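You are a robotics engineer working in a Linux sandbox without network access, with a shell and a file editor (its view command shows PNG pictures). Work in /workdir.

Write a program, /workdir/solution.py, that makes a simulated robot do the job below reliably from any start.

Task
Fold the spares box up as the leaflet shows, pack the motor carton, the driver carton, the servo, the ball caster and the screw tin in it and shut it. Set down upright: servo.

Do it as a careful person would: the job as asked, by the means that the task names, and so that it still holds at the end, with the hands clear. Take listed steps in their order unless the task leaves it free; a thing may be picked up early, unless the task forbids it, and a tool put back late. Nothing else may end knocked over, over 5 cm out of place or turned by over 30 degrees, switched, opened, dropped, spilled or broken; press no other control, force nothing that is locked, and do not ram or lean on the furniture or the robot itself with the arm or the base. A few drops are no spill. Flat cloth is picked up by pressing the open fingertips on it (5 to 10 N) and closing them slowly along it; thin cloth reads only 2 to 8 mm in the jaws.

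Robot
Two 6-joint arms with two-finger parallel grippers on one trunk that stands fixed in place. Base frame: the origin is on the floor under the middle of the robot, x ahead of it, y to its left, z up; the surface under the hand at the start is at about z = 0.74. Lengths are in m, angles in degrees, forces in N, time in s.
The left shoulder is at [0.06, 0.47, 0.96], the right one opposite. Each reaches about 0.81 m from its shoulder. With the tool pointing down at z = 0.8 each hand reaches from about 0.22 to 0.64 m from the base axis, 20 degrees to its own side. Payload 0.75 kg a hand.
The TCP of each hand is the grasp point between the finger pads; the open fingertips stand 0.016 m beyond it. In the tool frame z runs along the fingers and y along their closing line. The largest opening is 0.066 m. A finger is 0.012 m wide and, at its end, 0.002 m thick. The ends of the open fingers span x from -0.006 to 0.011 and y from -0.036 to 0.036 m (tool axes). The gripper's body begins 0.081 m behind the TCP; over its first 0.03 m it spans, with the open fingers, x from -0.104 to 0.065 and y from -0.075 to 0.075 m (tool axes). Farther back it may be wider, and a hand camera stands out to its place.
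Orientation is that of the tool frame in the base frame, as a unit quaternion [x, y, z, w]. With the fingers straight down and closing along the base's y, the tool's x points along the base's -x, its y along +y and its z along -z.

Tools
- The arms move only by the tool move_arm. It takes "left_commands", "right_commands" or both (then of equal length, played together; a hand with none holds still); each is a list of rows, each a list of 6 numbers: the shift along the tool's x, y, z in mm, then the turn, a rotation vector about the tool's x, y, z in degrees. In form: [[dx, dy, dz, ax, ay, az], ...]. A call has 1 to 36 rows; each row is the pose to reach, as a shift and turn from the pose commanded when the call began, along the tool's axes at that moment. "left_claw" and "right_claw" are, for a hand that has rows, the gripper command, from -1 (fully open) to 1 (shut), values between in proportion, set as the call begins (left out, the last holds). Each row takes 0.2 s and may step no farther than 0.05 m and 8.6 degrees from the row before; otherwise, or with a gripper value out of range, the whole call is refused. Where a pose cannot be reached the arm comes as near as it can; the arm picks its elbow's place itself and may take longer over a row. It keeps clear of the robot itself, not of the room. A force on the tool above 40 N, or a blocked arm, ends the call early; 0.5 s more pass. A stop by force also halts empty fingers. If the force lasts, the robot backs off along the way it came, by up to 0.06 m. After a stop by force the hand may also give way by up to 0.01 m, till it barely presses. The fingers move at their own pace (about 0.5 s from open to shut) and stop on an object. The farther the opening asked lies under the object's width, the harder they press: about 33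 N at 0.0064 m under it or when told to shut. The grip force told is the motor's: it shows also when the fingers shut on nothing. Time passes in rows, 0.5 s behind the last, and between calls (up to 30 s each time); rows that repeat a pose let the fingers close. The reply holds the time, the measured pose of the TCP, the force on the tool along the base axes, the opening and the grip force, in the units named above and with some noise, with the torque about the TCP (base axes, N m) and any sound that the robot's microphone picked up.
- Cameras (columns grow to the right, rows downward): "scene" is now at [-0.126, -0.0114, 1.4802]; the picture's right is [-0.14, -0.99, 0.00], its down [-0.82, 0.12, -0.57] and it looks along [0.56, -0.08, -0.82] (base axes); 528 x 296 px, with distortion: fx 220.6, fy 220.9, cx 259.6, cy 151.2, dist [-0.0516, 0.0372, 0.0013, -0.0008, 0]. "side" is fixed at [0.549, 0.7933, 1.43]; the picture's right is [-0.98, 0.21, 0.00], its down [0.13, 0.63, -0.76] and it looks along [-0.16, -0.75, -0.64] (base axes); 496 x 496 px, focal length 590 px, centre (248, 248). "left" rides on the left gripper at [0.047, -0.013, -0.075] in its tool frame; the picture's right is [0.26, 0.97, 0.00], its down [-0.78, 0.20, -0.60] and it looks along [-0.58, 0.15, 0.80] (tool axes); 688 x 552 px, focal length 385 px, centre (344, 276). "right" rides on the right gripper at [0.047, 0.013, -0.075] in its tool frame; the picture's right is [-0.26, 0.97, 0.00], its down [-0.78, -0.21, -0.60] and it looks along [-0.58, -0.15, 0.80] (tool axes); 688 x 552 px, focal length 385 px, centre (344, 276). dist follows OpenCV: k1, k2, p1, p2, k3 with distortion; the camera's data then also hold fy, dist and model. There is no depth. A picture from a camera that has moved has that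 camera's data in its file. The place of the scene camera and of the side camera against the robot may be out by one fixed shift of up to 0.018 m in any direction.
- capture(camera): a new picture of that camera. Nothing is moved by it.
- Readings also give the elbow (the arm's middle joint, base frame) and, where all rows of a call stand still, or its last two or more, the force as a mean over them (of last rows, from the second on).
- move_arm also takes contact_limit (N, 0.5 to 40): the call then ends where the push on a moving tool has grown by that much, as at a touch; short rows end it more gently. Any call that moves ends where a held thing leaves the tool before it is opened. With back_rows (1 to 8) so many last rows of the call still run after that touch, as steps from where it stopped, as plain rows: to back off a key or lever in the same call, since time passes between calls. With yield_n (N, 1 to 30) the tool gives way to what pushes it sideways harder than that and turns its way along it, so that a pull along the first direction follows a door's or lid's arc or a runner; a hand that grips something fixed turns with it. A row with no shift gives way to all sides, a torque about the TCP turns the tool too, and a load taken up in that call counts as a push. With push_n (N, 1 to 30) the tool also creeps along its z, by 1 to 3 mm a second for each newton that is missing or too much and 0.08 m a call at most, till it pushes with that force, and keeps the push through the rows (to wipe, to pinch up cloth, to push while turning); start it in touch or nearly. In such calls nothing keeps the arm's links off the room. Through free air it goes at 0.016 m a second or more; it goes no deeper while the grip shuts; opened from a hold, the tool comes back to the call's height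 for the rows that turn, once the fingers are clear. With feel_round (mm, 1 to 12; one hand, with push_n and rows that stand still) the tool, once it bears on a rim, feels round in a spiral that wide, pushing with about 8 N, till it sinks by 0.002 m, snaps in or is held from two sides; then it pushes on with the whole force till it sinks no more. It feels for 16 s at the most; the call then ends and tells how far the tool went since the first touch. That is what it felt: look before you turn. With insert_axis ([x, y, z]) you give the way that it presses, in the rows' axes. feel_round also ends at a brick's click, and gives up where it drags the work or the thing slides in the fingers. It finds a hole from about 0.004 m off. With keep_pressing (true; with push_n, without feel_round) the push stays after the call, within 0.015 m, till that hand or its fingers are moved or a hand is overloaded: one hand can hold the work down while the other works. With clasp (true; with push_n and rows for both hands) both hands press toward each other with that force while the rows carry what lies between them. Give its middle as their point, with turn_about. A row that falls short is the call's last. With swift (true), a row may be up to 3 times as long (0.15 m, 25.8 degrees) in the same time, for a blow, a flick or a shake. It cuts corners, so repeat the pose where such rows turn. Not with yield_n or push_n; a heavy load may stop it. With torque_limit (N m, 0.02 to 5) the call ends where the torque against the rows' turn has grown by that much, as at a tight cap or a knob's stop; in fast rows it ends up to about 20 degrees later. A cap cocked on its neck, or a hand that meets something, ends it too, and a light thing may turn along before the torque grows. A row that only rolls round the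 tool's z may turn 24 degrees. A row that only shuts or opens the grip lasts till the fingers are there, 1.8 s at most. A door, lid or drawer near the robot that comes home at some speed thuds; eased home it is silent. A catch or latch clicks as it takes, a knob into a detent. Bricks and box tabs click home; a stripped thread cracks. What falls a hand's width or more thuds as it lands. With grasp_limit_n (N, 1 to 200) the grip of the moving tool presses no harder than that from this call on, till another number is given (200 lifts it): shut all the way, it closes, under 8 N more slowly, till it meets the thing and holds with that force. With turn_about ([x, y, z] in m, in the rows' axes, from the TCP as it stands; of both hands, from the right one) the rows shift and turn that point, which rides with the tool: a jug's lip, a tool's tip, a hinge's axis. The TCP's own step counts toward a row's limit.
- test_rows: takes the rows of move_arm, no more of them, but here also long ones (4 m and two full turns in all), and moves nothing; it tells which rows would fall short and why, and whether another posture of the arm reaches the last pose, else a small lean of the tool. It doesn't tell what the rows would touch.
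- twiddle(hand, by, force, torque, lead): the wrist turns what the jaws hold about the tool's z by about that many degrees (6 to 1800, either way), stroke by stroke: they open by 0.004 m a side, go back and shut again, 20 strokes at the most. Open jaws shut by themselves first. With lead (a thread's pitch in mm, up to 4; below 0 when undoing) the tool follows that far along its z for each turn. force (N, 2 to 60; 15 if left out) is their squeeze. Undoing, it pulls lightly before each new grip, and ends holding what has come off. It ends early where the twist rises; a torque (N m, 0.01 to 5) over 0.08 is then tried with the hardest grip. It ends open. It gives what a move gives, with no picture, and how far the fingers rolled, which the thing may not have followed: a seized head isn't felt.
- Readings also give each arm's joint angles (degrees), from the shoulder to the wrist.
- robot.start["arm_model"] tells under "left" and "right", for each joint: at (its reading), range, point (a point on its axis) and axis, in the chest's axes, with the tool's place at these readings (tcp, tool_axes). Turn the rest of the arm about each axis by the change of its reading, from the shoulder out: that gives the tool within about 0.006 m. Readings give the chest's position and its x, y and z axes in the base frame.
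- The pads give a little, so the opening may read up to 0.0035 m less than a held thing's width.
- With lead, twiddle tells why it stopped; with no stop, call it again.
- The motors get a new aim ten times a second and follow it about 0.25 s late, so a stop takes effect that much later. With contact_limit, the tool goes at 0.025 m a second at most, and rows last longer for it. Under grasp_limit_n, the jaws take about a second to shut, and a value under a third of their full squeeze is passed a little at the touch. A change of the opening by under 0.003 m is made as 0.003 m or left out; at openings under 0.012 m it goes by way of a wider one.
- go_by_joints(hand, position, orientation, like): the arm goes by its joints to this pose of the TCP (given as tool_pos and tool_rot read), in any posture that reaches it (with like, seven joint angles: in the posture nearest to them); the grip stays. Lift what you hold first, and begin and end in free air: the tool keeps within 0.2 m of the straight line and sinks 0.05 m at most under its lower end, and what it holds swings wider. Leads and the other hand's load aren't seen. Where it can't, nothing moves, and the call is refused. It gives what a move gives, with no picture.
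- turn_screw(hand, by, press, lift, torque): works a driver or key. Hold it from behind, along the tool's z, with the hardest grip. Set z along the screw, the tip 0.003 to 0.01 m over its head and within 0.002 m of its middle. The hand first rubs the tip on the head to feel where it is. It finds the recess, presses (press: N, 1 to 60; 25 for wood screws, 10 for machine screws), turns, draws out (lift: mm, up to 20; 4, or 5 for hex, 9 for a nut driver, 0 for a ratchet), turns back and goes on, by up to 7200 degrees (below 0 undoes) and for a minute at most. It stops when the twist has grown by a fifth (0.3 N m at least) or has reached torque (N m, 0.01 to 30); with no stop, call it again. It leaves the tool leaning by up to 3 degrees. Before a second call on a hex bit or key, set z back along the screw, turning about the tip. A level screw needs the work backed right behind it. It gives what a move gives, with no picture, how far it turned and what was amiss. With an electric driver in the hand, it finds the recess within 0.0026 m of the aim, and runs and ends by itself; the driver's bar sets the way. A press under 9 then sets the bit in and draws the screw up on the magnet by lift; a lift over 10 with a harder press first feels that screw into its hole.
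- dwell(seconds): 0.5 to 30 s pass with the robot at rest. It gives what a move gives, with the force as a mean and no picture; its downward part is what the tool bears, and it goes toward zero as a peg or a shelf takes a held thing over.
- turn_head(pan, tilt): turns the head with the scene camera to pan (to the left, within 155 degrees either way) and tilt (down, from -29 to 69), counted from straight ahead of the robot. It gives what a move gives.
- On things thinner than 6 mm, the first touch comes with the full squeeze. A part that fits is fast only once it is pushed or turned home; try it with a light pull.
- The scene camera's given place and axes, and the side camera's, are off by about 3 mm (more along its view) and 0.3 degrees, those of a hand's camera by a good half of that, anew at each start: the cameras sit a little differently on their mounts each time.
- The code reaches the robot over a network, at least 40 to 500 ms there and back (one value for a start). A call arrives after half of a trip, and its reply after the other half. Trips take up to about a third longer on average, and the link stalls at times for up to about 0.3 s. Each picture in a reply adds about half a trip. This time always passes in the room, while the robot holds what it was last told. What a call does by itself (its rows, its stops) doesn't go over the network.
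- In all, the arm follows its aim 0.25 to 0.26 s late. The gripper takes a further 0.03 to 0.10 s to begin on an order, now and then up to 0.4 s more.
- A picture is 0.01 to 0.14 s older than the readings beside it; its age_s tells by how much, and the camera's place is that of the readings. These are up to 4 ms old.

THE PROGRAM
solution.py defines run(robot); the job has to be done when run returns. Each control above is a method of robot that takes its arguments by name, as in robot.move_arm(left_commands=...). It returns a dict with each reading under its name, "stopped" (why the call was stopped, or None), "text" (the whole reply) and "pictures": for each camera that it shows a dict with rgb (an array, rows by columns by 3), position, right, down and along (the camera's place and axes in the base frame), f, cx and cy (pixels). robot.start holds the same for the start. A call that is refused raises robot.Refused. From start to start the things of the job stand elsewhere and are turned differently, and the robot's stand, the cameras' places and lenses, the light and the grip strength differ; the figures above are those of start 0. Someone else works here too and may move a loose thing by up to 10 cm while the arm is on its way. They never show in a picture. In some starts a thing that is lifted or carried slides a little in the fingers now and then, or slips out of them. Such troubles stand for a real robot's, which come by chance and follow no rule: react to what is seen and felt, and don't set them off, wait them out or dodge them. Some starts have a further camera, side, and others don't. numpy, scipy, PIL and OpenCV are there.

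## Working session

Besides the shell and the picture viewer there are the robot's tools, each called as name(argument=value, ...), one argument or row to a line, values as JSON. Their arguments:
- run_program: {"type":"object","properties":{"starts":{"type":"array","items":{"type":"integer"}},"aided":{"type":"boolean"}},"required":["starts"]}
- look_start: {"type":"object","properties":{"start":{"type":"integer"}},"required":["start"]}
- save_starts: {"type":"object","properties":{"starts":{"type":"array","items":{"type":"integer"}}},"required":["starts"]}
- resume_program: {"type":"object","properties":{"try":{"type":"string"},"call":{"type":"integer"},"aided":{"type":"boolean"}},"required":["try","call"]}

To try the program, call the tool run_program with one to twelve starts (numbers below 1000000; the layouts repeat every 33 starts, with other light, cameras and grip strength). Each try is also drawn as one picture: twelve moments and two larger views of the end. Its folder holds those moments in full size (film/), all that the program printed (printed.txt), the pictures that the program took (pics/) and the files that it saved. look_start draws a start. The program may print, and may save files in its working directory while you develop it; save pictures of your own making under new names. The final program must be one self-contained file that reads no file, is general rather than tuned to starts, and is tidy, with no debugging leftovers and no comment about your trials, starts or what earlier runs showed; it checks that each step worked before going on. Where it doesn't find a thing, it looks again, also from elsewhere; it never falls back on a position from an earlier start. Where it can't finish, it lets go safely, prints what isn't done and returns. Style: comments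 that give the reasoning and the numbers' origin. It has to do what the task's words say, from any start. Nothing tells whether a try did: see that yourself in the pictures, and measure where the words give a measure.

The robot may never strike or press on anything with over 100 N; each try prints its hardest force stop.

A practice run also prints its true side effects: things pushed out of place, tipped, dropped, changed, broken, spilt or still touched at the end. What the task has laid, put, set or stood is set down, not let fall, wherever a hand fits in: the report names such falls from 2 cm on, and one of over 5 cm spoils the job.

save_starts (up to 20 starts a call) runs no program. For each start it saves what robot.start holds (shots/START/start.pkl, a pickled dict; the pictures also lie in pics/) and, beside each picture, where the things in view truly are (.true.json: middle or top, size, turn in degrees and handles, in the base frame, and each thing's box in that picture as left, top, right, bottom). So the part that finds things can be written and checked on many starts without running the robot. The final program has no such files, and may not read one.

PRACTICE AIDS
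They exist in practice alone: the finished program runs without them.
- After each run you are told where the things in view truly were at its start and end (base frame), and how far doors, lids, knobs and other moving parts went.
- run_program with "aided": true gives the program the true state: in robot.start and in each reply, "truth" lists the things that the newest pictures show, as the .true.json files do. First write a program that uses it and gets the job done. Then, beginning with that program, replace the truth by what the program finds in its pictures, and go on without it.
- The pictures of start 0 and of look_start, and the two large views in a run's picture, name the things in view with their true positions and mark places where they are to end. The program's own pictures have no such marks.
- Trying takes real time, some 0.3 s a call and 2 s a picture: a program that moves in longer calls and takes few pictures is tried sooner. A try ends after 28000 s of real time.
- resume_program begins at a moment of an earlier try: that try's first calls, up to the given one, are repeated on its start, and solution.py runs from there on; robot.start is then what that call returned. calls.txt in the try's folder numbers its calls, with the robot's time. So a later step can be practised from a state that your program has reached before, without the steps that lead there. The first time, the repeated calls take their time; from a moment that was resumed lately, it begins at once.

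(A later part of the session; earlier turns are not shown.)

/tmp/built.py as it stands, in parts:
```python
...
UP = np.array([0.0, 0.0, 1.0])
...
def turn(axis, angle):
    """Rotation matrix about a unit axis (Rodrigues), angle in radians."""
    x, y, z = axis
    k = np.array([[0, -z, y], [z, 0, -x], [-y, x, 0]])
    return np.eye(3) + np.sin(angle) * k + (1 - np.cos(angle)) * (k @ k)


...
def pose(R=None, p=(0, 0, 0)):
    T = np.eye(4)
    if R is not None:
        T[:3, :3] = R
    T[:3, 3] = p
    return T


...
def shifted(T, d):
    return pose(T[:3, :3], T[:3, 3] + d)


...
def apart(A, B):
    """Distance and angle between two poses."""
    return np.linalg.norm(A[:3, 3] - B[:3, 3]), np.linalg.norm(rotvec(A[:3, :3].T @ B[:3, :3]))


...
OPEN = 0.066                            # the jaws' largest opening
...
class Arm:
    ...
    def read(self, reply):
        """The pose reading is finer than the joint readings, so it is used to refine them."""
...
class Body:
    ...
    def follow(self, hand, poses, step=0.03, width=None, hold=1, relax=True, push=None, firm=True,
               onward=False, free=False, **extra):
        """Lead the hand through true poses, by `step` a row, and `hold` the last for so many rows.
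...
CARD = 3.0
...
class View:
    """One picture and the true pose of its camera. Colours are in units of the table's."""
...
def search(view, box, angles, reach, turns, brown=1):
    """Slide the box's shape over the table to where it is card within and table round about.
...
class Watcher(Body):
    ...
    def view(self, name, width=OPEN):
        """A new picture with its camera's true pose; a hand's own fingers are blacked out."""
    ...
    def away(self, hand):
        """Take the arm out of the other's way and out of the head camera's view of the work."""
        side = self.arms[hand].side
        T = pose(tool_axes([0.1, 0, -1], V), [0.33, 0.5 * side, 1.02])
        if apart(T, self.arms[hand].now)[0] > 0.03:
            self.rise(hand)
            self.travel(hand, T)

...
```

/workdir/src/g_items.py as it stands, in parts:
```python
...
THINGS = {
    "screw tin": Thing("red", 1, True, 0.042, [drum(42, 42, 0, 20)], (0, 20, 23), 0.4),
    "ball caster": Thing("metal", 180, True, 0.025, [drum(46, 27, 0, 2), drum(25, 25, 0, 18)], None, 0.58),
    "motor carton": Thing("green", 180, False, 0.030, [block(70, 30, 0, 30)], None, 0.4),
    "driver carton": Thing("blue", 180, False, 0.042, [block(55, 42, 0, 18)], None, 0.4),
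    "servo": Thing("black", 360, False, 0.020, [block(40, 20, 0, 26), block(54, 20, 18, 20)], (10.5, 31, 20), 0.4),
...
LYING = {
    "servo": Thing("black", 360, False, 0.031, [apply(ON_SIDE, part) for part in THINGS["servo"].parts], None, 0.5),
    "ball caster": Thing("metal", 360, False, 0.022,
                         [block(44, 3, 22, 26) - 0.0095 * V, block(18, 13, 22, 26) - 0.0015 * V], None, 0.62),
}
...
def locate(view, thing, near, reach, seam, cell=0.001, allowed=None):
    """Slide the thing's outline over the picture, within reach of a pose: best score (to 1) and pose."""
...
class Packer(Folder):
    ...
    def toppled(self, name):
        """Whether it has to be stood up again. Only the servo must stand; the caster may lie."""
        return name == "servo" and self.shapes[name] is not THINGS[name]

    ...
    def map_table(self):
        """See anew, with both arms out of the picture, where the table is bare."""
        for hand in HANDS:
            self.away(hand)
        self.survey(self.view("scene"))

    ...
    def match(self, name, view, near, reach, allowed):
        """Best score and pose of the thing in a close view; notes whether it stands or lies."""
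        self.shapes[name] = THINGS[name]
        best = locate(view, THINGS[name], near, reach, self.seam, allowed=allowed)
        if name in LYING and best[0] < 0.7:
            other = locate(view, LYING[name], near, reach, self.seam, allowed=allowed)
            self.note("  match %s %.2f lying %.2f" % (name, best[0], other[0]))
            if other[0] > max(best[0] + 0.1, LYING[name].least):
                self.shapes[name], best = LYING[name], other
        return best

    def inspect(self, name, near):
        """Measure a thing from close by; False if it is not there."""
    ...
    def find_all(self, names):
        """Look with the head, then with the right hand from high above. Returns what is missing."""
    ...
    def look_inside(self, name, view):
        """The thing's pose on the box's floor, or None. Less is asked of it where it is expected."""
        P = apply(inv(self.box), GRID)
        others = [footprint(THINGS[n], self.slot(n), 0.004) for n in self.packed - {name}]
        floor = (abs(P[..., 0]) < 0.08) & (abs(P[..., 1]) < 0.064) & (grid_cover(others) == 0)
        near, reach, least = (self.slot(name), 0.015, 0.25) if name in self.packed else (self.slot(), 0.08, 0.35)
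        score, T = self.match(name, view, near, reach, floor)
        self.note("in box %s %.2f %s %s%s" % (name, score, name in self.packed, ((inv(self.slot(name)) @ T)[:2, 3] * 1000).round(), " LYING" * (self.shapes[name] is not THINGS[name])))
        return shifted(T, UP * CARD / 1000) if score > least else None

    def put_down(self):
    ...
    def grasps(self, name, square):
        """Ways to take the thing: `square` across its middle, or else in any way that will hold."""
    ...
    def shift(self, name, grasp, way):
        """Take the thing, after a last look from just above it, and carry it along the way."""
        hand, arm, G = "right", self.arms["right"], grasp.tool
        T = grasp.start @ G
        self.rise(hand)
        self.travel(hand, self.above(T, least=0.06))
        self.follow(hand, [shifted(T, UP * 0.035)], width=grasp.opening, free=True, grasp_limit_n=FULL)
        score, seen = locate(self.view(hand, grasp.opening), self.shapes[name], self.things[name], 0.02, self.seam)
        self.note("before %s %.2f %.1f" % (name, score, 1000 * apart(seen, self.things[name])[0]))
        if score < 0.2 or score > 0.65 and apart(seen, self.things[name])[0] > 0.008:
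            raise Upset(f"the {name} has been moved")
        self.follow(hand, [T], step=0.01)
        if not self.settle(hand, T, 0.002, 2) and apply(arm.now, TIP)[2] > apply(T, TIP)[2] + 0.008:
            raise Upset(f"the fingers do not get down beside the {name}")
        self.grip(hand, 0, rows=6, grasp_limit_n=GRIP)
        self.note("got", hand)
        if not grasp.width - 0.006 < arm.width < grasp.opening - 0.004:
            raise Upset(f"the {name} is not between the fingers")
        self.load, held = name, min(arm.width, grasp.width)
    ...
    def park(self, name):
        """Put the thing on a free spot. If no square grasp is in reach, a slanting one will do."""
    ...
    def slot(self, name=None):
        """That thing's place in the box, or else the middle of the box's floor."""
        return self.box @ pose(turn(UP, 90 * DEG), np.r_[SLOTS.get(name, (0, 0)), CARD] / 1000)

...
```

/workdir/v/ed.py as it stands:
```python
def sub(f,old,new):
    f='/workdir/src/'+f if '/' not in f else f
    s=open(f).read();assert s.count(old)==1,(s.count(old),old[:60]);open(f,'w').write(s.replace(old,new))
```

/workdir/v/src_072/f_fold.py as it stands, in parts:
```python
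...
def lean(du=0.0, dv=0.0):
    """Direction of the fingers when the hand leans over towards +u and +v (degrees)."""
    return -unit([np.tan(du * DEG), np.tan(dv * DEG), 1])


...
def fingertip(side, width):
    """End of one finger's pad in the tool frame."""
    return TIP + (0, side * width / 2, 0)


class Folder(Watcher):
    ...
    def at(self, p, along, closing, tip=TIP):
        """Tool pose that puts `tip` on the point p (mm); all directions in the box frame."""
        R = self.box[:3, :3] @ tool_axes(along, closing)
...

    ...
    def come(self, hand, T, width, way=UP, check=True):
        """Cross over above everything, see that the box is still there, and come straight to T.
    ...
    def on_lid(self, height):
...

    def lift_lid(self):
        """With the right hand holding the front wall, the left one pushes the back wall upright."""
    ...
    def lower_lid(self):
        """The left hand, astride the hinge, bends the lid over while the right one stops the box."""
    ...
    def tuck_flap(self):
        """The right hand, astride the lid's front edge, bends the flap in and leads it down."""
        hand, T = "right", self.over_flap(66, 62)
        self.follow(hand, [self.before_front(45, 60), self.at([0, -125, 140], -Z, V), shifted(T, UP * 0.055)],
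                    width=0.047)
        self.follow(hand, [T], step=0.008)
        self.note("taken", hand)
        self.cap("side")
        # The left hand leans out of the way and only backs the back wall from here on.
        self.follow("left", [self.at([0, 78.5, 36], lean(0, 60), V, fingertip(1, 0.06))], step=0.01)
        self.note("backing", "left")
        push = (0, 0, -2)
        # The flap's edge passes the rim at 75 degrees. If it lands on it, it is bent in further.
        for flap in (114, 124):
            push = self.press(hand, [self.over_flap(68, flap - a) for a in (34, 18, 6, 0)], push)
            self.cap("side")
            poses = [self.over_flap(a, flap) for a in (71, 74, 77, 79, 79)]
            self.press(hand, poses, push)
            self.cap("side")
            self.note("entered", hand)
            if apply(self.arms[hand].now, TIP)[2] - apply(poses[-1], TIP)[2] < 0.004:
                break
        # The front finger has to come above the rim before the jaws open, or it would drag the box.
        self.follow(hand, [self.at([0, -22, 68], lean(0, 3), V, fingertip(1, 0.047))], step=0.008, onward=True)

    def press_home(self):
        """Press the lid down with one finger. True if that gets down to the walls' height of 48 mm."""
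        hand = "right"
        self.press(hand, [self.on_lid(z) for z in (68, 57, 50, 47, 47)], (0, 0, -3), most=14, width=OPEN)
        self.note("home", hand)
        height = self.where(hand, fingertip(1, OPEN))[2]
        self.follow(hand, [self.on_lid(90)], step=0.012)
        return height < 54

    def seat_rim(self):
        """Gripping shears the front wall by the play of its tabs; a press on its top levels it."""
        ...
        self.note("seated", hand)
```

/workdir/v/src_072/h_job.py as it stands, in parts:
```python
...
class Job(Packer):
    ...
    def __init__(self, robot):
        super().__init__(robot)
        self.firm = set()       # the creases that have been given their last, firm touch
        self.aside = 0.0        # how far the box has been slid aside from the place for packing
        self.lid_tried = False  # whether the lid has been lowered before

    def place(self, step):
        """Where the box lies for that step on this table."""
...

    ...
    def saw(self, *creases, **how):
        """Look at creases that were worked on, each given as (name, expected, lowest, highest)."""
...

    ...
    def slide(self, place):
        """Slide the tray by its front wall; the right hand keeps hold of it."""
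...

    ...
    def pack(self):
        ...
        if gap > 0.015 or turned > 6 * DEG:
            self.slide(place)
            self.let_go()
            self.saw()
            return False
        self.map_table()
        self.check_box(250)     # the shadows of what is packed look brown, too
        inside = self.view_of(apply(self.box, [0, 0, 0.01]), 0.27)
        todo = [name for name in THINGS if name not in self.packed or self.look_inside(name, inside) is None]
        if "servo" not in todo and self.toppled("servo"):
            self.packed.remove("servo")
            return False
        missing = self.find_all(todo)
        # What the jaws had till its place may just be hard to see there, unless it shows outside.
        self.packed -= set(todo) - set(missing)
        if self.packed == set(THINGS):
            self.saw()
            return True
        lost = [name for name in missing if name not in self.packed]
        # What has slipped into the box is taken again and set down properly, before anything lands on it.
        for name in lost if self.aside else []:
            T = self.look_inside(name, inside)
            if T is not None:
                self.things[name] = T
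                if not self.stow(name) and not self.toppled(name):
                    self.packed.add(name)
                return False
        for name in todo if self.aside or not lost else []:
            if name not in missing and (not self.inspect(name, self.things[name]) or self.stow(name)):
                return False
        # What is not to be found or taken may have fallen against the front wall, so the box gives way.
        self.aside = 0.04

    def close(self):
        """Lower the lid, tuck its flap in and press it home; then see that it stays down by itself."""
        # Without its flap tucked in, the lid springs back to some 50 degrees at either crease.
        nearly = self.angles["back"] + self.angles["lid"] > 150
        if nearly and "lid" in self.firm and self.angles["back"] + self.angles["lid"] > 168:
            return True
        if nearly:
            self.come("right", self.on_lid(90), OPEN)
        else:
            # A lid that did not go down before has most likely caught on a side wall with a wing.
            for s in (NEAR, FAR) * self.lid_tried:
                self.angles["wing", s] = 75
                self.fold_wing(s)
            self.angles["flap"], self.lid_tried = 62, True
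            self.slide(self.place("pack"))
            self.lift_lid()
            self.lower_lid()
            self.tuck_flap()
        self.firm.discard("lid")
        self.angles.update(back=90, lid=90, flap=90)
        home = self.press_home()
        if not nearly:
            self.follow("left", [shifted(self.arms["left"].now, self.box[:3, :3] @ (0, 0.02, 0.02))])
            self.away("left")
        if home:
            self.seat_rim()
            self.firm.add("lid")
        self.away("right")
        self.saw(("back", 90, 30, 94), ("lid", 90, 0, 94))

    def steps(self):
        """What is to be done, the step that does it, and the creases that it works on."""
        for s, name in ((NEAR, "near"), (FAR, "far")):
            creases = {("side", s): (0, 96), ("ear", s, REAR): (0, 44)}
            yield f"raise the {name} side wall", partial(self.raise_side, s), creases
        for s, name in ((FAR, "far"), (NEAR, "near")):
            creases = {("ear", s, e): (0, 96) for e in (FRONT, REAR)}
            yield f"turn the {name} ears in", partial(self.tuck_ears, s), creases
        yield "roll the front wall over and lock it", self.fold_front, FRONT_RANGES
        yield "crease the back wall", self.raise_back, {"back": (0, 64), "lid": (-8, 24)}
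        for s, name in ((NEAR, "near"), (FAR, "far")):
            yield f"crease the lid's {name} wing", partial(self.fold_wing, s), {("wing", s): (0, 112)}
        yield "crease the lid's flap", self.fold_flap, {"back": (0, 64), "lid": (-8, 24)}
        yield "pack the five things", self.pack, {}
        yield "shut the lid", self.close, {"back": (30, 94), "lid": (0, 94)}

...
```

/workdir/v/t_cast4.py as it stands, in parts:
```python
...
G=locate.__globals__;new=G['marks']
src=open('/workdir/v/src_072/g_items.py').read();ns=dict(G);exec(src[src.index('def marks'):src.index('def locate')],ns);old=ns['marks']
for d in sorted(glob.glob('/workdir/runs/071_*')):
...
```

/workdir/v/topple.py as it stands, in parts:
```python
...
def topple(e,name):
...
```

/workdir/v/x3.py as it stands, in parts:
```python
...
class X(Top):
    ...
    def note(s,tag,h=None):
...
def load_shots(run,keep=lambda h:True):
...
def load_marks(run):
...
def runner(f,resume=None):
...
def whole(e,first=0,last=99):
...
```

View /workdir/pics/t.png

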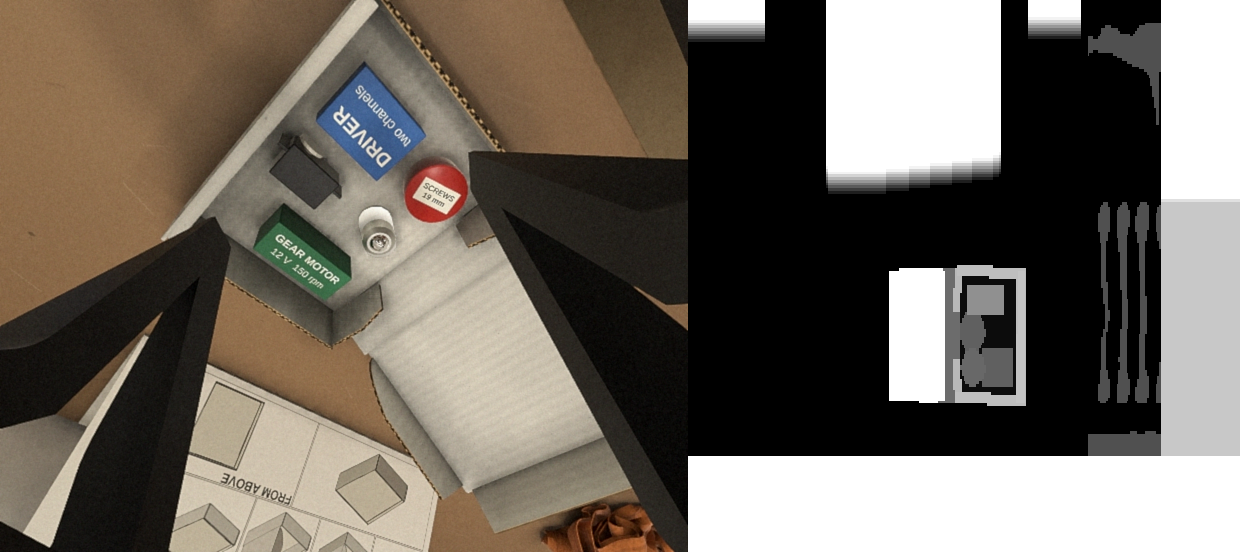

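```bash
cd /workdir; for f in runs/069*/log.txt runs/07*/log.txt; do grep -H -A3 " before " $f | grep -v "^--" | awk -F'[:]' '{print}' | python3 -c "
import sys,re
L=sys.stdin.read().split('\n')
for i,l in enumerate(L):
    m=re.search(r'before ([a-z ]+) ([-0-9.]+) ([0-9.]+)',l)
    if m and (float(m[2])<0.6 or float(m[3])>6): print(l.split('/')[1],m[1],m[2],m[3],'|',re.sub(r'.*log.txt.','',L[i+1])[:70])
"; done
```

```text
069_start141 ball caster 0.54 3.0 | 722 got (0.357 0.004 0) tip[-67, -148, 9] F[-3, -5, 0] w23.8 
069_start142 motor carton 0.00 27.6 | 639 UPSET the motor carton has been moved (0.351 0.001 0) 
069_start142 motor carton 0.57 12.5 | 673 got (0.351 0.001 0) tip[297, -59, 17] F[1, 0, 0] w33.4 
069_start143 ball caster 0.58 3.2 | 736 got (0.361 0.005 1) tip[-73, -149, 7] F[1, 0, -1] w23.7 
069_start144 servo 0.45 2.2 | 797 got (0.359 0.000 0) tip[185, -109, 6] F[5, 3, 0] w30.1 
069_start146 driver carton 0.08 23.9 | 622 UPSET the driver carton has been moved (0.368 -0.002 1) 
069_start148 driver carton 0.00 6.7 | 658 UPSET the driver carton has been moved (0.359 0.000 0) 
070_start0 ball caster 0.39 14.6 | 224 got (0.387 0.093 -21) tip[336, -254, 7] F[12, 4, -2] w0.0 
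070_start2 ball caster 0.37 14.6 | 187 got (0.472 0.051 7) tip[-143, -202, 6] F[3, 2, -2] w0.0 
070_start4 ball caster 0.74 8.5 | 203 UPSET the ball caster has been moved
070_start6 ball caster 0.03 28.3 | 217 UPSET the ball caster has been moved
071_start155 servo 0.39 5.0 | 642 got (0.357 0.001 0) tip[-68, -313, 7] F[-5, -4, -1] w11.1 
071_start155 ball caster 0.74 6.1 | 710 got (0.357 0.001 0) tip[-71, -151, 7] F[-1, -2, 0] w21.6 
071_start155 servo 0.35 2.2 | 779 got (0.358 0.002 0) tip[-70, -308, 8] F[-4, -4, 1] w11.4 
071_start155 servo 0.29 13.9 | 812 got (0.358 0.002 0) tip[-78, -305, 7] F[0, -1, 0] w11.1 
071_start156 servo 0.41 5.0 | 585 got (0.360 0.003 1) tip[-79, -365, 7] F[-2, -1, -1] w11.1 
071_start156 ball caster 0.76 6.3 | 665 got (0.360 0.003 1) tip[-5, -205, 8] F[-5, -4, -1] w21.5 
071_start156 servo 0.39 4.5 | 752 got (0.360 0.003 1) tip[159, -370, 6] F[-4, -1, 0] w11.1 
071_start156 servo 0.45 5.0 | 783 got (0.360 0.003 1) tip[160, -373, 6] F[7, 2, 0] w11.1 
071_start156 servo 0.43 2.8 | 814 got (0.360 0.003 1) tip[164, -379, 8] F[2, 0, 0] w11.1 
071_start156 servo 0.48 13.0 | 845 got (0.360 0.003 1) tip[163, -375, 6] F[-2, 0, -1] w11.1 
071_start156 servo 0.42 3.6 | 875 got (0.360 0.003 1) tip[165, -372, 7] F[-9, -2, 0] w11.1 
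071_start156 servo 0.44 3.6 | 908 got (0.360 0.003 1) tip[166, -376, 7] F[-4, -1, 0] w11.1 
071_start156 servo 0.52 13.9 | 939 got (0.360 0.003 1) tip[166, -380, 9] F[-11, -2, 0] w11.1 
071_start156 servo 0.41 5.0 | 970 got (0.360 0.003 1) tip[166, -374, 6] F[2, 1, 0] w11.1 
071_start156 servo 0.42 4.2 | 1000 got (0.360 0.003 1) tip[165, -369, 7] F[2, 0, 0] w11.1 
071_start156 servo 0.37 4.2 | 1028 got (0.360 0.003 1) tip[163, -365, 7] F[2, 0, 0] w11.1 
071_start156 servo 0.42 2.0 | 1054 got (0.360 0.003 1) tip[167, -368, 7] F[-2, 0, 0] w11.1 
071_start156 servo 0.44 2.0 | 1082 got (0.360 0.003 1) tip[165, -375, 6] F[1, 0, -1] w11.1 
071_start156 servo 0.40 4.5 | 1110 got (0.360 0.003 1) tip[165, -371, 6] F[4, 1, 0] w11.1 
071_start156 servo 0.38 3.6 | 1138 got (0.360 0.003 1) tip[167, -364, 7] F[-3, -1, 0] w11.1 
071_start156 servo 0.44 2.2 | 1166 got (0.360 0.003 1) tip[166, -369, 7] F[1, 0, -1] w11.1 
071_start159 servo -0.23 28.3 | 836 UPSET the servo has been moved (0.363 0.003 1) 
071_start159 servo 0.39 14.0 | 869 got (0.363 0.003 1) tip[-31, -363, 7] F[-2, -1, -1] w11.2 
071_start159 servo 0.47 2.0 | 899 got (0.363 0.003 1) tip[-28, -369, 8] F[-2, 0, 0] w11.2 
071_start159 servo 0.40 14.0 | 929 got (0.363 0.003 1) tip[-32, -362, 7] F[0, 0, -1] w11.2 
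071_start159 servo 0.48 2.2 | 959 got (0.363 0.003 1) tip[-33, -369, 7] F[-2, -1, -1] w11.2 
071_start159 servo 0.36 14.0 | 989 got (0.363 0.003 1) tip[-35, -365, 7] F[1, 0, 0] w11.2 
071_start159 servo 0.47 3.2 | 1019 got (0.363 0.003 1) tip[-32, -371, 7] F[4, 2, -1] w11.2 
071_start159 servo 0.40 13.0 | 1049 got (0.363 0.003 1) tip[-37, -364, 7] F[2, 1, -1] w11.2 
071_start159 servo 0.48 2.0 | 1075 got (0.363 0.003 1) tip[-36, -371, 7] F[-2, 0, -1] w11.2 
071_start159 servo 0.37 14.1 | 1105 got (0.363 0.003 1) tip[-37, -364, 7] F[1, 0, 0] w11.2 
071_start159 servo 0.47 2.2 | 1138 got (0.363 0.003 1) tip[-37, -371, 7] F[-2, -1, 0] w11.2 
071_start159 servo 0.36 13.0 | 1171 got (0.363 0.003 1) tip[-41, -365, 7] F[0, 0, 0] w11.2 
071_start159 servo 0.46 2.2 | 1197 got (0.363 0.003 1) tip[-41, -371, 7] F[-1, 1, -1] w11.2 
071_start160 ball caster 0.80 7.6 | 661 got (0.358 0.002 0) tip[115, -188, 7] F[4, 3, 0] w21.4 
071_start161 motor carton 0.01 28.3 | 156 UPSET the motor carton has been moved (0.437 0.299 24) 
071_start161 servo 0.40 15.6 | 725 got (0.357 0.002 0) tip[228, -265, 8] F[4, 3, 0] w10.9 
071_start161 servo 0.38 7.1 | 921 got (0.357 0.002 0) tip[230, -262, 10] F[3, 1, 0] w11.2 
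071_start161 servo 0.39 15.0 | 948 got (0.357 0.002 0) tip[228, -257, 8] F[3, 1, 0] w10.9 
071_start161 servo 0.34 12.2 | 981 got (0.357 0.002 0) tip[229, -256, 10] F[-2, -1, 0] w10.9 
071_start161 servo 0.36 13.5 | 1010 got (0.357 0.002 0) tip[228, -259, 9] F[-2, -2, 0] w11.1 
071_start161 servo 0.37 8.0 | 1042 got (0.357 0.002 0) tip[229, -257, 8] F[-1, -1, 0] w10.9 
071_start161 servo 0.35 13.5 | 1070 got (0.357 0.002 0) tip[229, -258, 8] F[1, 0, 0] w10.9 
071_start161 servo 0.35 14.2 | 1096 got (0.357 0.002 0) tip[228, -258, 9] F[1, -1, 0] w10.9 
071_start161 servo 0.36 14.4 | 1122 got (0.357 0.002 0) tip[229, -257, 8] F[1, 1, 0] w10.9 
071_start161 servo 0.34 14.2 | 1148 got (0.357 0.002 0) tip[230, -257, 9] F[5, 2, 0] w10.9 
071_start161 servo 0.36 14.2 | 1174 got (0.357 0.002 0) tip[228, -257, 10] F[-3, -1, 0] w10.9 
071_start161 servo 0.35 14.1 | 1202 got (0.357 0.002 0) tip[228, -256, 8] F[5, 2, 0] w10.9 
071_start161 servo 0.36 9.1 | 1229 got (0.357 0.002 0) tip[231, -255, 10] F[0, 0, 0] w10.9 
071_start161 servo 0.34 14.2 | 1257 got (0.357 0.002 0) tip[230, -256, 9] F[-5, -2, 0] w11.1 
071_start161 servo 0.34 11.7 | 1284 got (0.357 0.002 0) tip[231, -256, 9] F[-3, -1, 0] w10.9 
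071_start161 servo 0.36 12.2 | 1312 got (0.357 0.002 0) tip[231, -256, 9] F[1, 1, 0] w11.1 
071_start165 servo 0.42 12.2 | 612 got (0.359 -0.001 0) tip[-18, -357, 10] F[2, 0, -1] w25.4 
071_start165 ball caster 0.70 6.1 | 676 got (0.359 -0.001 0) tip[22, -178, 7] F[-1, 0, 0] w21.2 
071_start165 servo 0.37 3.6 | 769 got (0.358 -0.001 0) tip[-10, -360, 6] F[2, 1, -1] w11.1 
071_start165 servo 0.45 2.8 | 795 got (0.358 -0.001 0) tip[-10, -368, 7] F[-2, -1, 0] w11.1 
071_start165 servo 0.38 4.5 | 825 got (0.358 -0.001 0) tip[-11, -362, 8] F[-2, 0, 0] w11.1 
071_start166 ball caster 0.75 6.1 | 638 got (0.360 0.005 1) tip[16, -203, 8] F[-5, -4, 0] w21.4 
071_start167 servo 0.38 11.0 | 597 got (0.360 0.007 0) tip[222, -375, 9] F[5, 1, -1] w11.0 
071_start167 ball caster 0.12 28.3 | 657 UPSET the ball caster has been moved (0.360 0.007 0) 
071_start167 servo 0.34 9.2 | 786 got (0.360 0.007 0) tip[222, -370, 8] F[0, 0, 0] w11.0 
071_start167 servo 0.41 10.8 | 841 got (0.361 0.043 0) tip[221, -413, 9] F[2, 0, -1] w11.0 
071_start167 servo 0.37 7.1 | 867 got (0.361 0.043 0) tip[220, -406, 9] F[-2, -1, 0] w11.0 
071_start167 servo 0.40 10.8 | 895 got (0.361 0.043 0) tip[220, -411, 10] F[0, 0, 0] w11.0 
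071_start167 servo 0.36 8.5 | 921 got (0.361 0.043 0) tip[220, -405, 9] F[-1, 0, 0] w11.0 
071_start167 servo 0.38 10.2 | 947 got (0.361 0.043 0) tip[223, -398, 10] F[4, 1, -1] w11.0 
071_start167 servo 0.41 11.4 | 973 got (0.361 0.043 0) tip[222, -405, 8] F[8, 3, 0] w11.0 
071_start167 servo 0.38 9.1 | 999 got (0.361 0.043 0) tip[222, -399, 8] F[-4, -1, 0] w11.3 
071_start167 servo 0.39 10.4 | 1026 got (0.361 0.043 0) tip[221, -403, 10] F[2, 0, -1] w11.0 
071_start167 servo 0.41 11.4 | 1052 got (0.361 0.043 0) tip[224, -407, 8] F[8, 1, -1] w11.3 
071_start167 servo 0.38 6.7 | 1090 got (0.361 0.043 0) tip[222, -403, 8] F[2, 0, -1] w11.0 
074_start1007 screw tin -0.34 14.1 | 615 UPSET the screw tin has been moved (0.362 -0.002 -1) 
074_start1009 motor carton 0.27 20.1 | 723 got (0.364 0.001 0) tip[17, -140, 7] F[0, 0, -1] w0.0 
074_start1016 motor carton 0.45 25.0 | 681 got (0.359 -0.001 0) tip[269, -103, 18] F[-6, -4, 0] w0.0 
074_start1016 motor carton 0.58 10.0 | 713 got (0.359 -0.001 0) tip[328, -134, 10] F[5, 4, 0] w30.0 
```

```bash
cd /workdir/v; cat > t_cov.py <<'E'
from x3 import *
import glob,os
for d in sorted(glob.glob('/workdir/runs/074_*')+glob.glob('/workdir/runs/072_*')+glob.glob('/workdir/runs/069_*')):
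    run=os.path.basename(d);M=load_marks(run);seam=list(M.values())[0]['seam']
    if len(M)<11: continue
    n9=sorted(M)[10];o=run
    for s in load_shots(run,lambda h:h['cam']=='scene' and h['n']>=n9 and 'camera' in h):
        v=View(s['pic'],s['camera'])
        o+=' %d/%d:%.2f'%(s['ang']['back'],s['ang']['lid'],locate(v,THINGS['motor carton'],s['box']@pose(np.eye(3),UP*0.003),0.12,seam,0.003)[0])
    print(o)
E
python t_cov.py
```

```text
069_start141 35/0:0.76 35/0:0.75 35/0:0.69 87/93:0.04
069_start142 33/3:0.72 33/3:0.71 33/3:0.66 87/93:0.01
069_start143 36/0:0.80 36/0:0.79 36/0:0.71 87/94:0.00
069_start144 35/0:0.75 35/0:0.73 35/0:0.68 87/92:0.00
069_start145 34/3:0.74 34/3:0.72 34/3:0.69 87/93:0.00
069_start146 34/2:0.79 34/2:0.78 34/2:0.73 87/93:0.00
069_start147 35/0:0.78 35/0:0.69 35/0:0.52 87/93:0.00
069_start148 34/0:0.78 34/0:0.75 34/0:0.68 87/92:0.00
069_start149 35/0:0.75 35/0:0.73 35/0:0.69 87/92:0.00
069_start150 34/2:0.74 34/2:0.71 34/2:0.65 87/93:0.00
069_start154 35/0:0.75 35/0:0.74 35/0:0.73 87/93:0.00
069_start197 35/4:0.78 35/4:0.79 35/4:0.73 87/92:0.05
074_start1005 35/0:0.76 35/0:0.73 35/0:0.67 87/93:0.00
074_start1006 36/0:0.76 36/0:0.75 36/0:0.73 87/93:0.00
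074_start1007 35/0:0.80 35/0:0.77 35/0:0.72 87/93:0.00
074_start1008 32/5:0.76 32/5:0.76 32/5:0.73 87/93:0.00
074_start1010 34/0:0.75 34/0:0.73 34/0:0.71 87/92:0.02
074_start1011 35/1:0.80 35/1:0.79 35/1:0.72 87/93:0.00
074_start1012 36/0:0.79 36/0:0.79 36/0:0.77 87/92:0.01
074_start1013 36/0:0.78 36/0:0.77 36/0:0.74 48/45:0.78 48/45:0.76 48/45:0.72 43/46:0.79 43/46:0.66 43/46:0.38 41/44:0.77 41/44:0.76 41/44:0.77 41/44:0.75 41/44:0.77
074_start1014 35/1:0.77 35/1:0.76 35/1:0.72 87/93:0.00
074_start1015 35/3:0.78 35/3:0.78 35/3:0.76 87/92:0.00
074_start1016 35/0:0.75 35/0:0.74 35/0:0.67 87/92:0.00
```

```bash
cd /workdir; sed -n '778,783p' runs/074_start1013/calls.txt | cut -c1-120; tail -2 runs/074_start1013/calls.txt | cut -c1-100; grep -n -A3 "^CELL\|^GRID" src/*.py | head
cd v; cat > e.py <<'E'
from ed import sub
sub('f_fold.py','''        # The front finger has to come above the rim before the jaws open, or it would drag the box.
        self.follow(hand, [self.at([0, -22, 68], lean(0, 3), V, fingertip(1, 0.047))], step=0.008, onward=True)
''','''        # The front finger has to come above the rim before the jaws open, or it would drag the box.
        # The rear one keeps the lid down: from a height of 70 mm there, the flap would spring out.
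        self.follow(hand, [self.at([0, -22, 63], lean(0, 3), V, fingertip(1, 0.047))], step=0.008,
                    push=-UP * 2, firm=False, onward=True)
''')
sub('f_fold.py','for z in (68, 57, 50, 47, 47)]','for z in (63, 56, 50, 47, 47)]')
sub('g_items.py','if name in LYING and best[0] < 0.7:','if name in LYING:')
sub('g_items.py','''"""The thing's pose on the box's floor, or None. Less is asked of it where it is expected."""''','''"""Measure a thing on the box's floor; False if it is not there. Less is asked where it is expected."""''')
sub('g_items.py','''        return shifted(T, UP * CARD / 1000) if score > least else None
''','''        if score > least:
            self.things[name] = shifted(T, UP * CARD / 1000)
        return score > least
''')
sub('g_items.py','''        if score < 0.2 or score > 0.65 and apart(seen, self.things[name])[0] > 0.008:
''','''        # The fingers may hide a part of it; then it is not measured so well.
        if score < 0.2 or apart(seen, self.things[name])[0] > (0.008 if score > 0.65 else 0.016):
''')
sub('h_job.py','''if name not in self.packed or self.look_inside(name, inside) is None]''','''if name not in self.packed or not self.look_inside(name, inside)]''')
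sub('h_job.py','''            T = self.look_inside(name, inside)
            if T is not None:
                self.things[name] = T
                if not''','''            if self.look_inside(name, inside):
                if not''')
sub('h_job.py','''        self.lid_tried = False  # whether the lid has been lowered before
''','')
s=open('/workdir/src/h_job.py').read()
a=s.index('    def close(self):');b=s.index('    def steps(self):')
s=s[:a]+'''    def covered(self):
        """Whether the lid hides the green carton from the head. The box's outline alone could deceive,
        since the outside of a raised lid lies in shade and is as brown as the table."""
        return locate(self.view("scene"), THINGS["motor carton"], self.slot(), 0.12, self.seam, 0.003)[0] < 0.2

    def close(self):
        """Lower the lid, tuck its flap in and press it home; then see that it stays down by itself."""
        covered = self.covered()
        if covered:
            self.saw(("back", 90, 70, 94), ("lid", 90, 50, 94))
            if "lid" in self.firm and self.angles["back"] + self.angles["lid"] > 168:
                return True
            self.come("right", self.on_lid(90), OPEN)
        else:
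            self.angles["flap"] = 62
            if self.angles["back"] + self.angles["lid"] > 110:
                # Without its flap tucked in, the lid has sprung back to some 45 degrees at either crease.
                self.saw(("back", 45, 26, 64), ("lid", 45, -8, 64))
            self.slide(self.place("pack"))
            self.lift_lid()
            self.lower_lid()
            self.tuck_flap()
        self.firm.discard("lid")
        self.angles.update(back=90, lid=90, flap=90)
        home = self.press_home()
        if not covered:
            self.follow("left", [shifted(self.arms["left"].now, self.box[:3, :3] @ (0, 0.02, 0.02))])
        self.away("left")
        if home:
            self.seat_rim()
            self.firm.add("lid")
        self.away("right")

'''+s[b:]
open('/workdir/src/h_job.py','w').write(s)
E
python e.py; python build.py; python lint.py | grep -v "unused .* in "
```

```text
778 1539.9 s move_arm
779 1540.2 s capture
780 1540.6 s capture
781 1543.8 s go_by_joints
782 1546.0 s go_by_joints
783 1546.2 s capture
898 1758.2 s capture
899 1758.6 s capture
src/d_see.py:178:CELL = 0.004            # the table as a grid: rows run along x, columns along y
src/d_see.py:179:GRID = np.stack(np.meshgrid(np.arange(0.05, 0.85, CELL), np.arange(-0.55, 0.75, CELL), [TABLE],
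src/d_see.py-180-                            indexing="ij"), -1)[:, :, 0]
src/d_see.py-181-
src/d_see.py-182-
2299 lines; 0 over 120
2299 lines; 0 over 120
never read set()
```

```bash
cd /workdir; cat > solution.py <<'E'
import sys; sys.path.insert(0,'/workdir/v')
from x3 import *
def job(e):
    real=e.press_home;k=[0]
    def bad():
        k[0]+=1
        if k[0]==1: e.follow('right',[e.at([0,-22,76],lean(0,3),V,fingertip(1,0.047))],step=0.008,onward=True);e.note('SABOTAGE','right')
        return real()
    e.press_home=bad;e.state=lambda:{}
    whole(e,10)
run=runner(job,resume=('074_start1013',780))
E
```

```text
(no output)
```

resume_program(
  try="074_start1013",
  call=780,
  aided=true,
)

```text
start 1013: the program ran to its end; ended at 2230 s after 428 calls; force stops 1, the hardest at 40 N; side effects: none; picture: runs/075_start1013/film.png
truly, at the start (base frame, m): spares box middle [0.367, 0.147, 0.741], turned -21.0 degrees; motor carton middle [0.544, -0.049, 0.755], turned 67.0 degrees; spares box inside top [0.368, 0.149, 0.743], turned -21.0 degrees; driver carton middle [0.455, -0.099, 0.749], turned -26.0 degrees; servo middle [0.589, -0.124, 0.755], turned 180.0 degrees; ball caster middle [0.281, -0.136, 0.751], turned 13.0 degrees; screw tin middle [0.291, -0.067, 0.75], turned 19.0 degrees; red plug middle [0.281, -0.23, 0.746], turned -90.0 degrees; red lead middle [0.405, -0.232, 0.743]; orange plug middle [0.281, -0.275, 0.746], turned -90.0 degrees; spares box inner wall middle [0.313, 0.007, 0.741], turned to 0.0 degrees (shut 90.0, open 0.0); orange lead middle [0.405, -0.277, 0.743]; yellow plug middle [0.281, -0.32, 0.746], turned -90.0 degrees; spares box wall top middle [0.322, 0.031, 0.741], turned to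 -0.0 degrees (shut 90.0, open 0.0); spares box right front ear middle [0.437, 0.011, 0.741], turned to -0.0 degrees (shut 90.0, open 0.0); spares box left front ear middle [0.224, 0.094, 0.741], turned to -0.0 degrees (shut 90.0, open 0.0)
truly, at the end (base frame, m): spares box middle [0.376, 0.118, 0.742], turned 15.0 degrees; motor carton middle [0.404, -0.015, 0.758], turned 92.0 degrees; spares box inside top [0.375, 0.119, 0.743], turned 15.0 degrees; driver carton middle [0.313, -0.027, 0.755], turned 92.0 degrees; servo middle [0.377, -0.024, 0.758], turned -94.0 degrees; ball caster middle [0.361, 0.032, 0.754], turned 7.0 degrees; screw tin middle [0.311, 0.028, 0.754], turned 33.0 degrees; spares box lid flap middle [0.304, 0.391, 0.742], turned to 0.1 degrees (shut 90.0, open 0.0); green plug middle [0.281, -0.365, 0.746], turned -90.0 degrees; green lead middle [0.405, -0.367, 0.743]; yellow plug middle [0.281, -0.32, 0.746], turned -90.0 degrees; yellow lead middle [0.405, -0.322, 0.743]; spares box right lid wing middle [0.427, 0.334, 0.742], turned to 0.3 degrees (shut 90.0, open 0.0); spares box lid middle [0.327, 0.305, 0.741], turned to 0.0 degrees (shut 90.0, open 0.0); orange plug middle [0.281, -0.275, 0.746], turned -90.0 degrees; orange lead middle [0.405, -0.277, 0.743]
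truly, parts that move: spares box inner wall turns from 90 (shut) to 0 (open) degrees: 0 at the start, 0 to 0.3 on the way, 0.1 at the end; spares box wall top turns from 90 (shut) to 0 (open) degrees: -0 at the start, -0.2 to -0 on the way, -0.1 at the end; spares box right front ear turns from 90 (shut) to 0 (open) degrees: -0 at the start, -0 to 0.9 on the way, 0.3 at the end; spares box left front ear turns from 90 (shut) to 0 (open) degrees: -0 at the start, -0.7 to 0.7 on the way, -0.7 at the end; spares box left lid wing turns from 90 (shut) to 0 (open) degrees: 0 at the start, 0 to 0.8 on the way, 0.7 at the end; spares box lid flap turns from 90 (shut) to 0 (open) degrees: 0 at the start, 0 to 0.1 on the way, 0.1 at the end; spares box lid turns from 90 (shut) to 0 (open) degrees: 0 at the start, -0.2 to 0.8 on the way, 0 at the end; spares box left back ear turns from 90 (shut) to 0 (open) degrees: 0 at the start, 0 to 49.6 on the way, 21.3 at the end
beginning the step anew: the box has been moved
```

```bash
cd /workdir; head -30 runs/075_start1013/log.txt | cut -c1-200; head -30 runs/074_start1013/log.txt | cut -c1-200; wc -l runs/075_start1013/calls.txt; head -3 runs/075_start1013/calls.txt; diff <(head -780 runs/074_start1013/calls.txt) <(head -780 runs/075_start1013/calls.txt) | head
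```

```text
784 bare 679 (0.375 0.130 15) inner=-0 rim=0 fFE=0 nFE=-1 nW=1 flap=0 nBE=21 back=-0 nS=10 fBE=0 fW=0 front=-0
784 UPSET the box has been moved (0.375 0.130 15) 
787 things screw[-88,-72,14] t4 ball [-36,-81,14] motor[1,-123,18] drive[-99,-126,14] t7 servo[-50,-140,18]
788 look err(-43.0 -86.9 1.0) front=90/-0 rim=82/0 inner=97/-0 back=31/-0 lid=1/0 flap=62/0 nS=89/10 nFE=89/-1 nBE=84/21 nW=87/1 fFE=89/0 fBE=84/0 fW=87/0 (0.358 0.033 15)
792 look err(-26.4 -86.4 2.8) front=90/-0 rim=82/0 inner=97/-0 back=31/-0 lid=-2/0 flap=62/0 nS=89/10 nFE=89/-1 nBE=84/21 nW=87/1 fFE=89/0 fBE=84/0 fW=87/0 (0.374 0.038 17)
805 up (0.376 0.118 15) tip[0, 61, 125] F[1, -2, -1] w0.0 nS=11 fS=0
812 stop (0.376 0.118 15) tip[1, -82, 24] F[-4, -4, 2] w59.9 
815   press [-1.  1.  1.] [-2. -1. -4.] (0.376 0.118 15) tip[-2, 55, 52] F[-1, 2, -7] w60.2 
816   press [-1.  2.  2.] [ 0.  0. -1.] (0.376 0.118 15) tip[0, 55, 54] F[-1, 1, -7] w60.2 
816 lid 60 (0.376 0.118 15) tip[0, 55, 54] F[-1, 1, -7] w60.2 
818 taken (0.376 0.118 15) tip[0, -49, 92] F[-1, 0, -1] w47.0 
820 backing (0.376 0.118 15) tip[1, 64, 60] F[0, 1, -2] w60.2 
821   press [-0. -1.  1.] [-2. -1. -5.] (0.376 0.118 15) tip[-2, -47, 80] F[12, 17, -4] w47.0 
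822   press [-0. -1.  1.] [-0.  1.  0.] (0.376 0.118 15) tip[0, -40, 83] F[-9, -14, 2] w47.0 
823   press [-1. -1.  1.] [ 1. -1. -0.] (0.376 0.118 15) tip[1, -37, 82] F[-10, -17, 0] w47.0 
824   press [-1. -0.  1.] [ 0. -1. -1.] (0.376 0.118 15) tip[0, -35, 81] F[-11, -17, 0] w47.0 
826   press [-1. -1.  2.] [-0. -0. -2.] (0.376 0.118 15) tip[0, -35, 74] F[13, 18, -4] w47.0 
827   press [-1. -2.  3.] [ 0.  1. -0.] (0.376 0.118 15) tip[0, -35, 69] F[12, 18, -4] w47.0 
828   press [-1. -1.  2.] [-0.  0.  1.] (0.376 0.118 15) tip[0, -38, 65] F[11, 16, -5] w47.0 
829   press [-0. -1.  1.] [-1. -1. -0.] (0.376 0.118 15) tip[-1, -39, 60] F[13, 15, -4] w47.0 
830   press [-1. -1.  2.] [ 0. -1. -2.] (0.376 0.118 15) tip[0, -40, 58] F[13, 14, -5] w47.0 
831 entered (0.376 0.118 15) tip[0, -40, 58] F[13, 14, -5] w47.0 
833 SABOTAGE (0.376 0.118 15) tip[0, -45, 76] F[0, 2, -1] w47.0 
834   press [-0. -1.  1.] [-3. -1. -7.] (0.376 0.118 15) tip[-3, -56, 53] F[12, 17, -5] w66.1 
835   press [-0. -0.  0.] [ 1. -1.  0.] (0.376 0.118 15) tip[1, -56, 53] F[9, 13, -2] w66.1 
836   press [ 0. -1.  2.] [-3. -1. -4.] (0.376 0.118 15) tip[-3, -56, 43] F[-5, -6, 4] w66.1 
837   press [-0. -1.  3.] [ 1. -1. -1.] (0.376 0.118 15) tip[1, -56, 43] F[10, 13, -4] w66.1 
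838   press [-0. -2.  3.] [-1.  2. -0.] (0.376 0.118 15) tip[-1, -53, 44] F[10, 11, -6] w66.1 
838 home (0.376 0.118 15) tip[-1, -53, 44] F[10, 11, -6] w66.1 
846 seated (0.376 0.118 15) tip[-4, -75, 32] F[-3, -5, 4] w66.1 
90 calib s0.4 l3.7 l5.8 l1.3 l1.3 l2.2 l2.5 l2.3 l2.8 l1.8 l1.9 r2.3 r2.3 r1.7 r2.1 r1.9 r3.0 r2.9 r3.0 r1.2 r2.6 r3.1 err(3.8 -0.3 -0.7) t133
92 MARK calibrated t136
93 find screw tin 0.67 (0.367 0.147 -21) 
96 inspect screw tin 0.84 (0.367 0.147 -21) 
96 find motor carton 0.75 (0.367 0.147 -21) 
99 inspect motor carton 0.79 (0.367 0.147 -21) 
99 find driver carton 0.77 (0.367 0.147 -21) 
102 inspect driver carton 0.82 (0.367 0.147 -21) 
102 find servo 0.38 (0.367 0.147 -21) 
105 inspect servo 0.79 (0.367 0.147 -21) 
105 find ball caster 0.84 (0.367 0.147 -21) 
108 inspect ball caster 0.87 (0.367 0.147 -21) 
113 inspect screw tin 0.84 (0.367 0.147 -21) 
117 before screw tin 0.84 1.0 (0.367 0.147 -21) 
119 got (0.367 0.147 -21) tip[6, -225, 7] F[-1, -3, 0] w40.6 
120 over (0.367 0.147 -21) tip[90, -280, 50] F[11, 12, -4] w40.6 
122 put (0.367 0.147 -21) tip[89, -282, 7] F[-3, -4, 0] w40.6 
130 inspect motor carton 0.80 (0.367 0.147 -21) 
134 before motor carton 0.73 2.8 (0.367 0.147 -21) 
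137 got (0.367 0.147 -21) tip[235, -114, 7] F[17, 15, 0] w29.4 
138 over (0.367 0.147 -21) tip[248, -245, 45] F[15, 12, -7] w29.4 
140 put (0.367 0.147 -21) tip[250, -244, 9] F[-4, -3, -1] w29.4 
148 inspect driver carton 0.83 (0.367 0.147 -21) 
152 before driver carton 0.83 1.4 (0.367 0.147 -21) 
156 got (0.367 0.147 -21) tip[171, -195, 9] F[-6, -6, 0] w41.2 
158 over (0.367 0.147 -21) tip[167, -261, 48] F[14, 11, -5] w41.2 
161 put (0.367 0.147 -21) tip[168, -259, 10] F[0, 1, -1] w41.2 
178 look err(0.2 -0.7 0.5)  (0.392 0.147 -11)
190 look err(0.8 -0.1 0.7)  (0.400 0.145 -5)
202 look err(0.1 -0.5 -0.2)  (0.395 0.152 -4)
1208 runs/075_start1013/calls.txt
1 1.3 s move_arm
2 3.6 s go_by_joints
3 5.0 s move_arm
83,780c83,780
< 83 133.3 s move_arm
< 84 134.9 s move_arm
< 85 136.5 s move_arm
< 86 138.0 s move_arm
< 87 139.6 s move_arm
< 88 141.2 s move_arm
< 89 142.8 s move_arm
< 90 145.1 s go_by_joints
< 91 147.0 s turn_head
```

```bash
cd /workdir; cat > v/sab.py <<'E'
"""practice only: provoke the two recoveries"""
from x3 import *
from topple import topple
def job(e):
    home,stow,k=e.press_home,e.stow,{'home':0,'servo':0}
    def bad_home():
        k['home']+=1;e.note('before home','right')
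        if k['home']==1: e.follow('right',[e.at([0,-22,78],lean(0,3),V,fingertip(1,0.047))],step=0.008,onward=True);e.note('SABOTAGE','right')
        return home()
    def bad_stow(name):
        if name=='servo' and not k['servo']:
            k['servo']=1
            if topple(e,name) and e.find_all([name])==[] and e.inspect(name,e.things[name]) and e.toppled(name):
                for _ in range(2):
                    goals=[(0,e.slot(name)@pose(turn(UP,a*DEG))) for a in (0,180)]
                    plan=e.plan(name,[g for g in e.grasps(name,True) if g.lean<=25],goals)
                    if plan:
                        e.shift(name,*plan);e.packed.add(name);e.shapes[name]=THINGS[name];e.note('SABOTAGE servo laid in');return True
                    e.map_table()
                    if not e.park(name) or not e.inspect(name,e.things[name]): break
            e.note('no servo sabotage');return True
        return stow(name)
    e.press_home,e.stow=bad_home,bad_stow
    state=e.state;e.state=lambda:{a:b for a,b in state().items() if not callable(b)}
    whole(e)
run=runner(job)
E
printf "import sys; sys.path.insert(0,'/workdir/v')\nfrom sab import *\n" > solution.py; python -c "import solution; print(solution.run)"
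```

```text
<function runner.<locals>.run at 0x7f4a25065c60>
```

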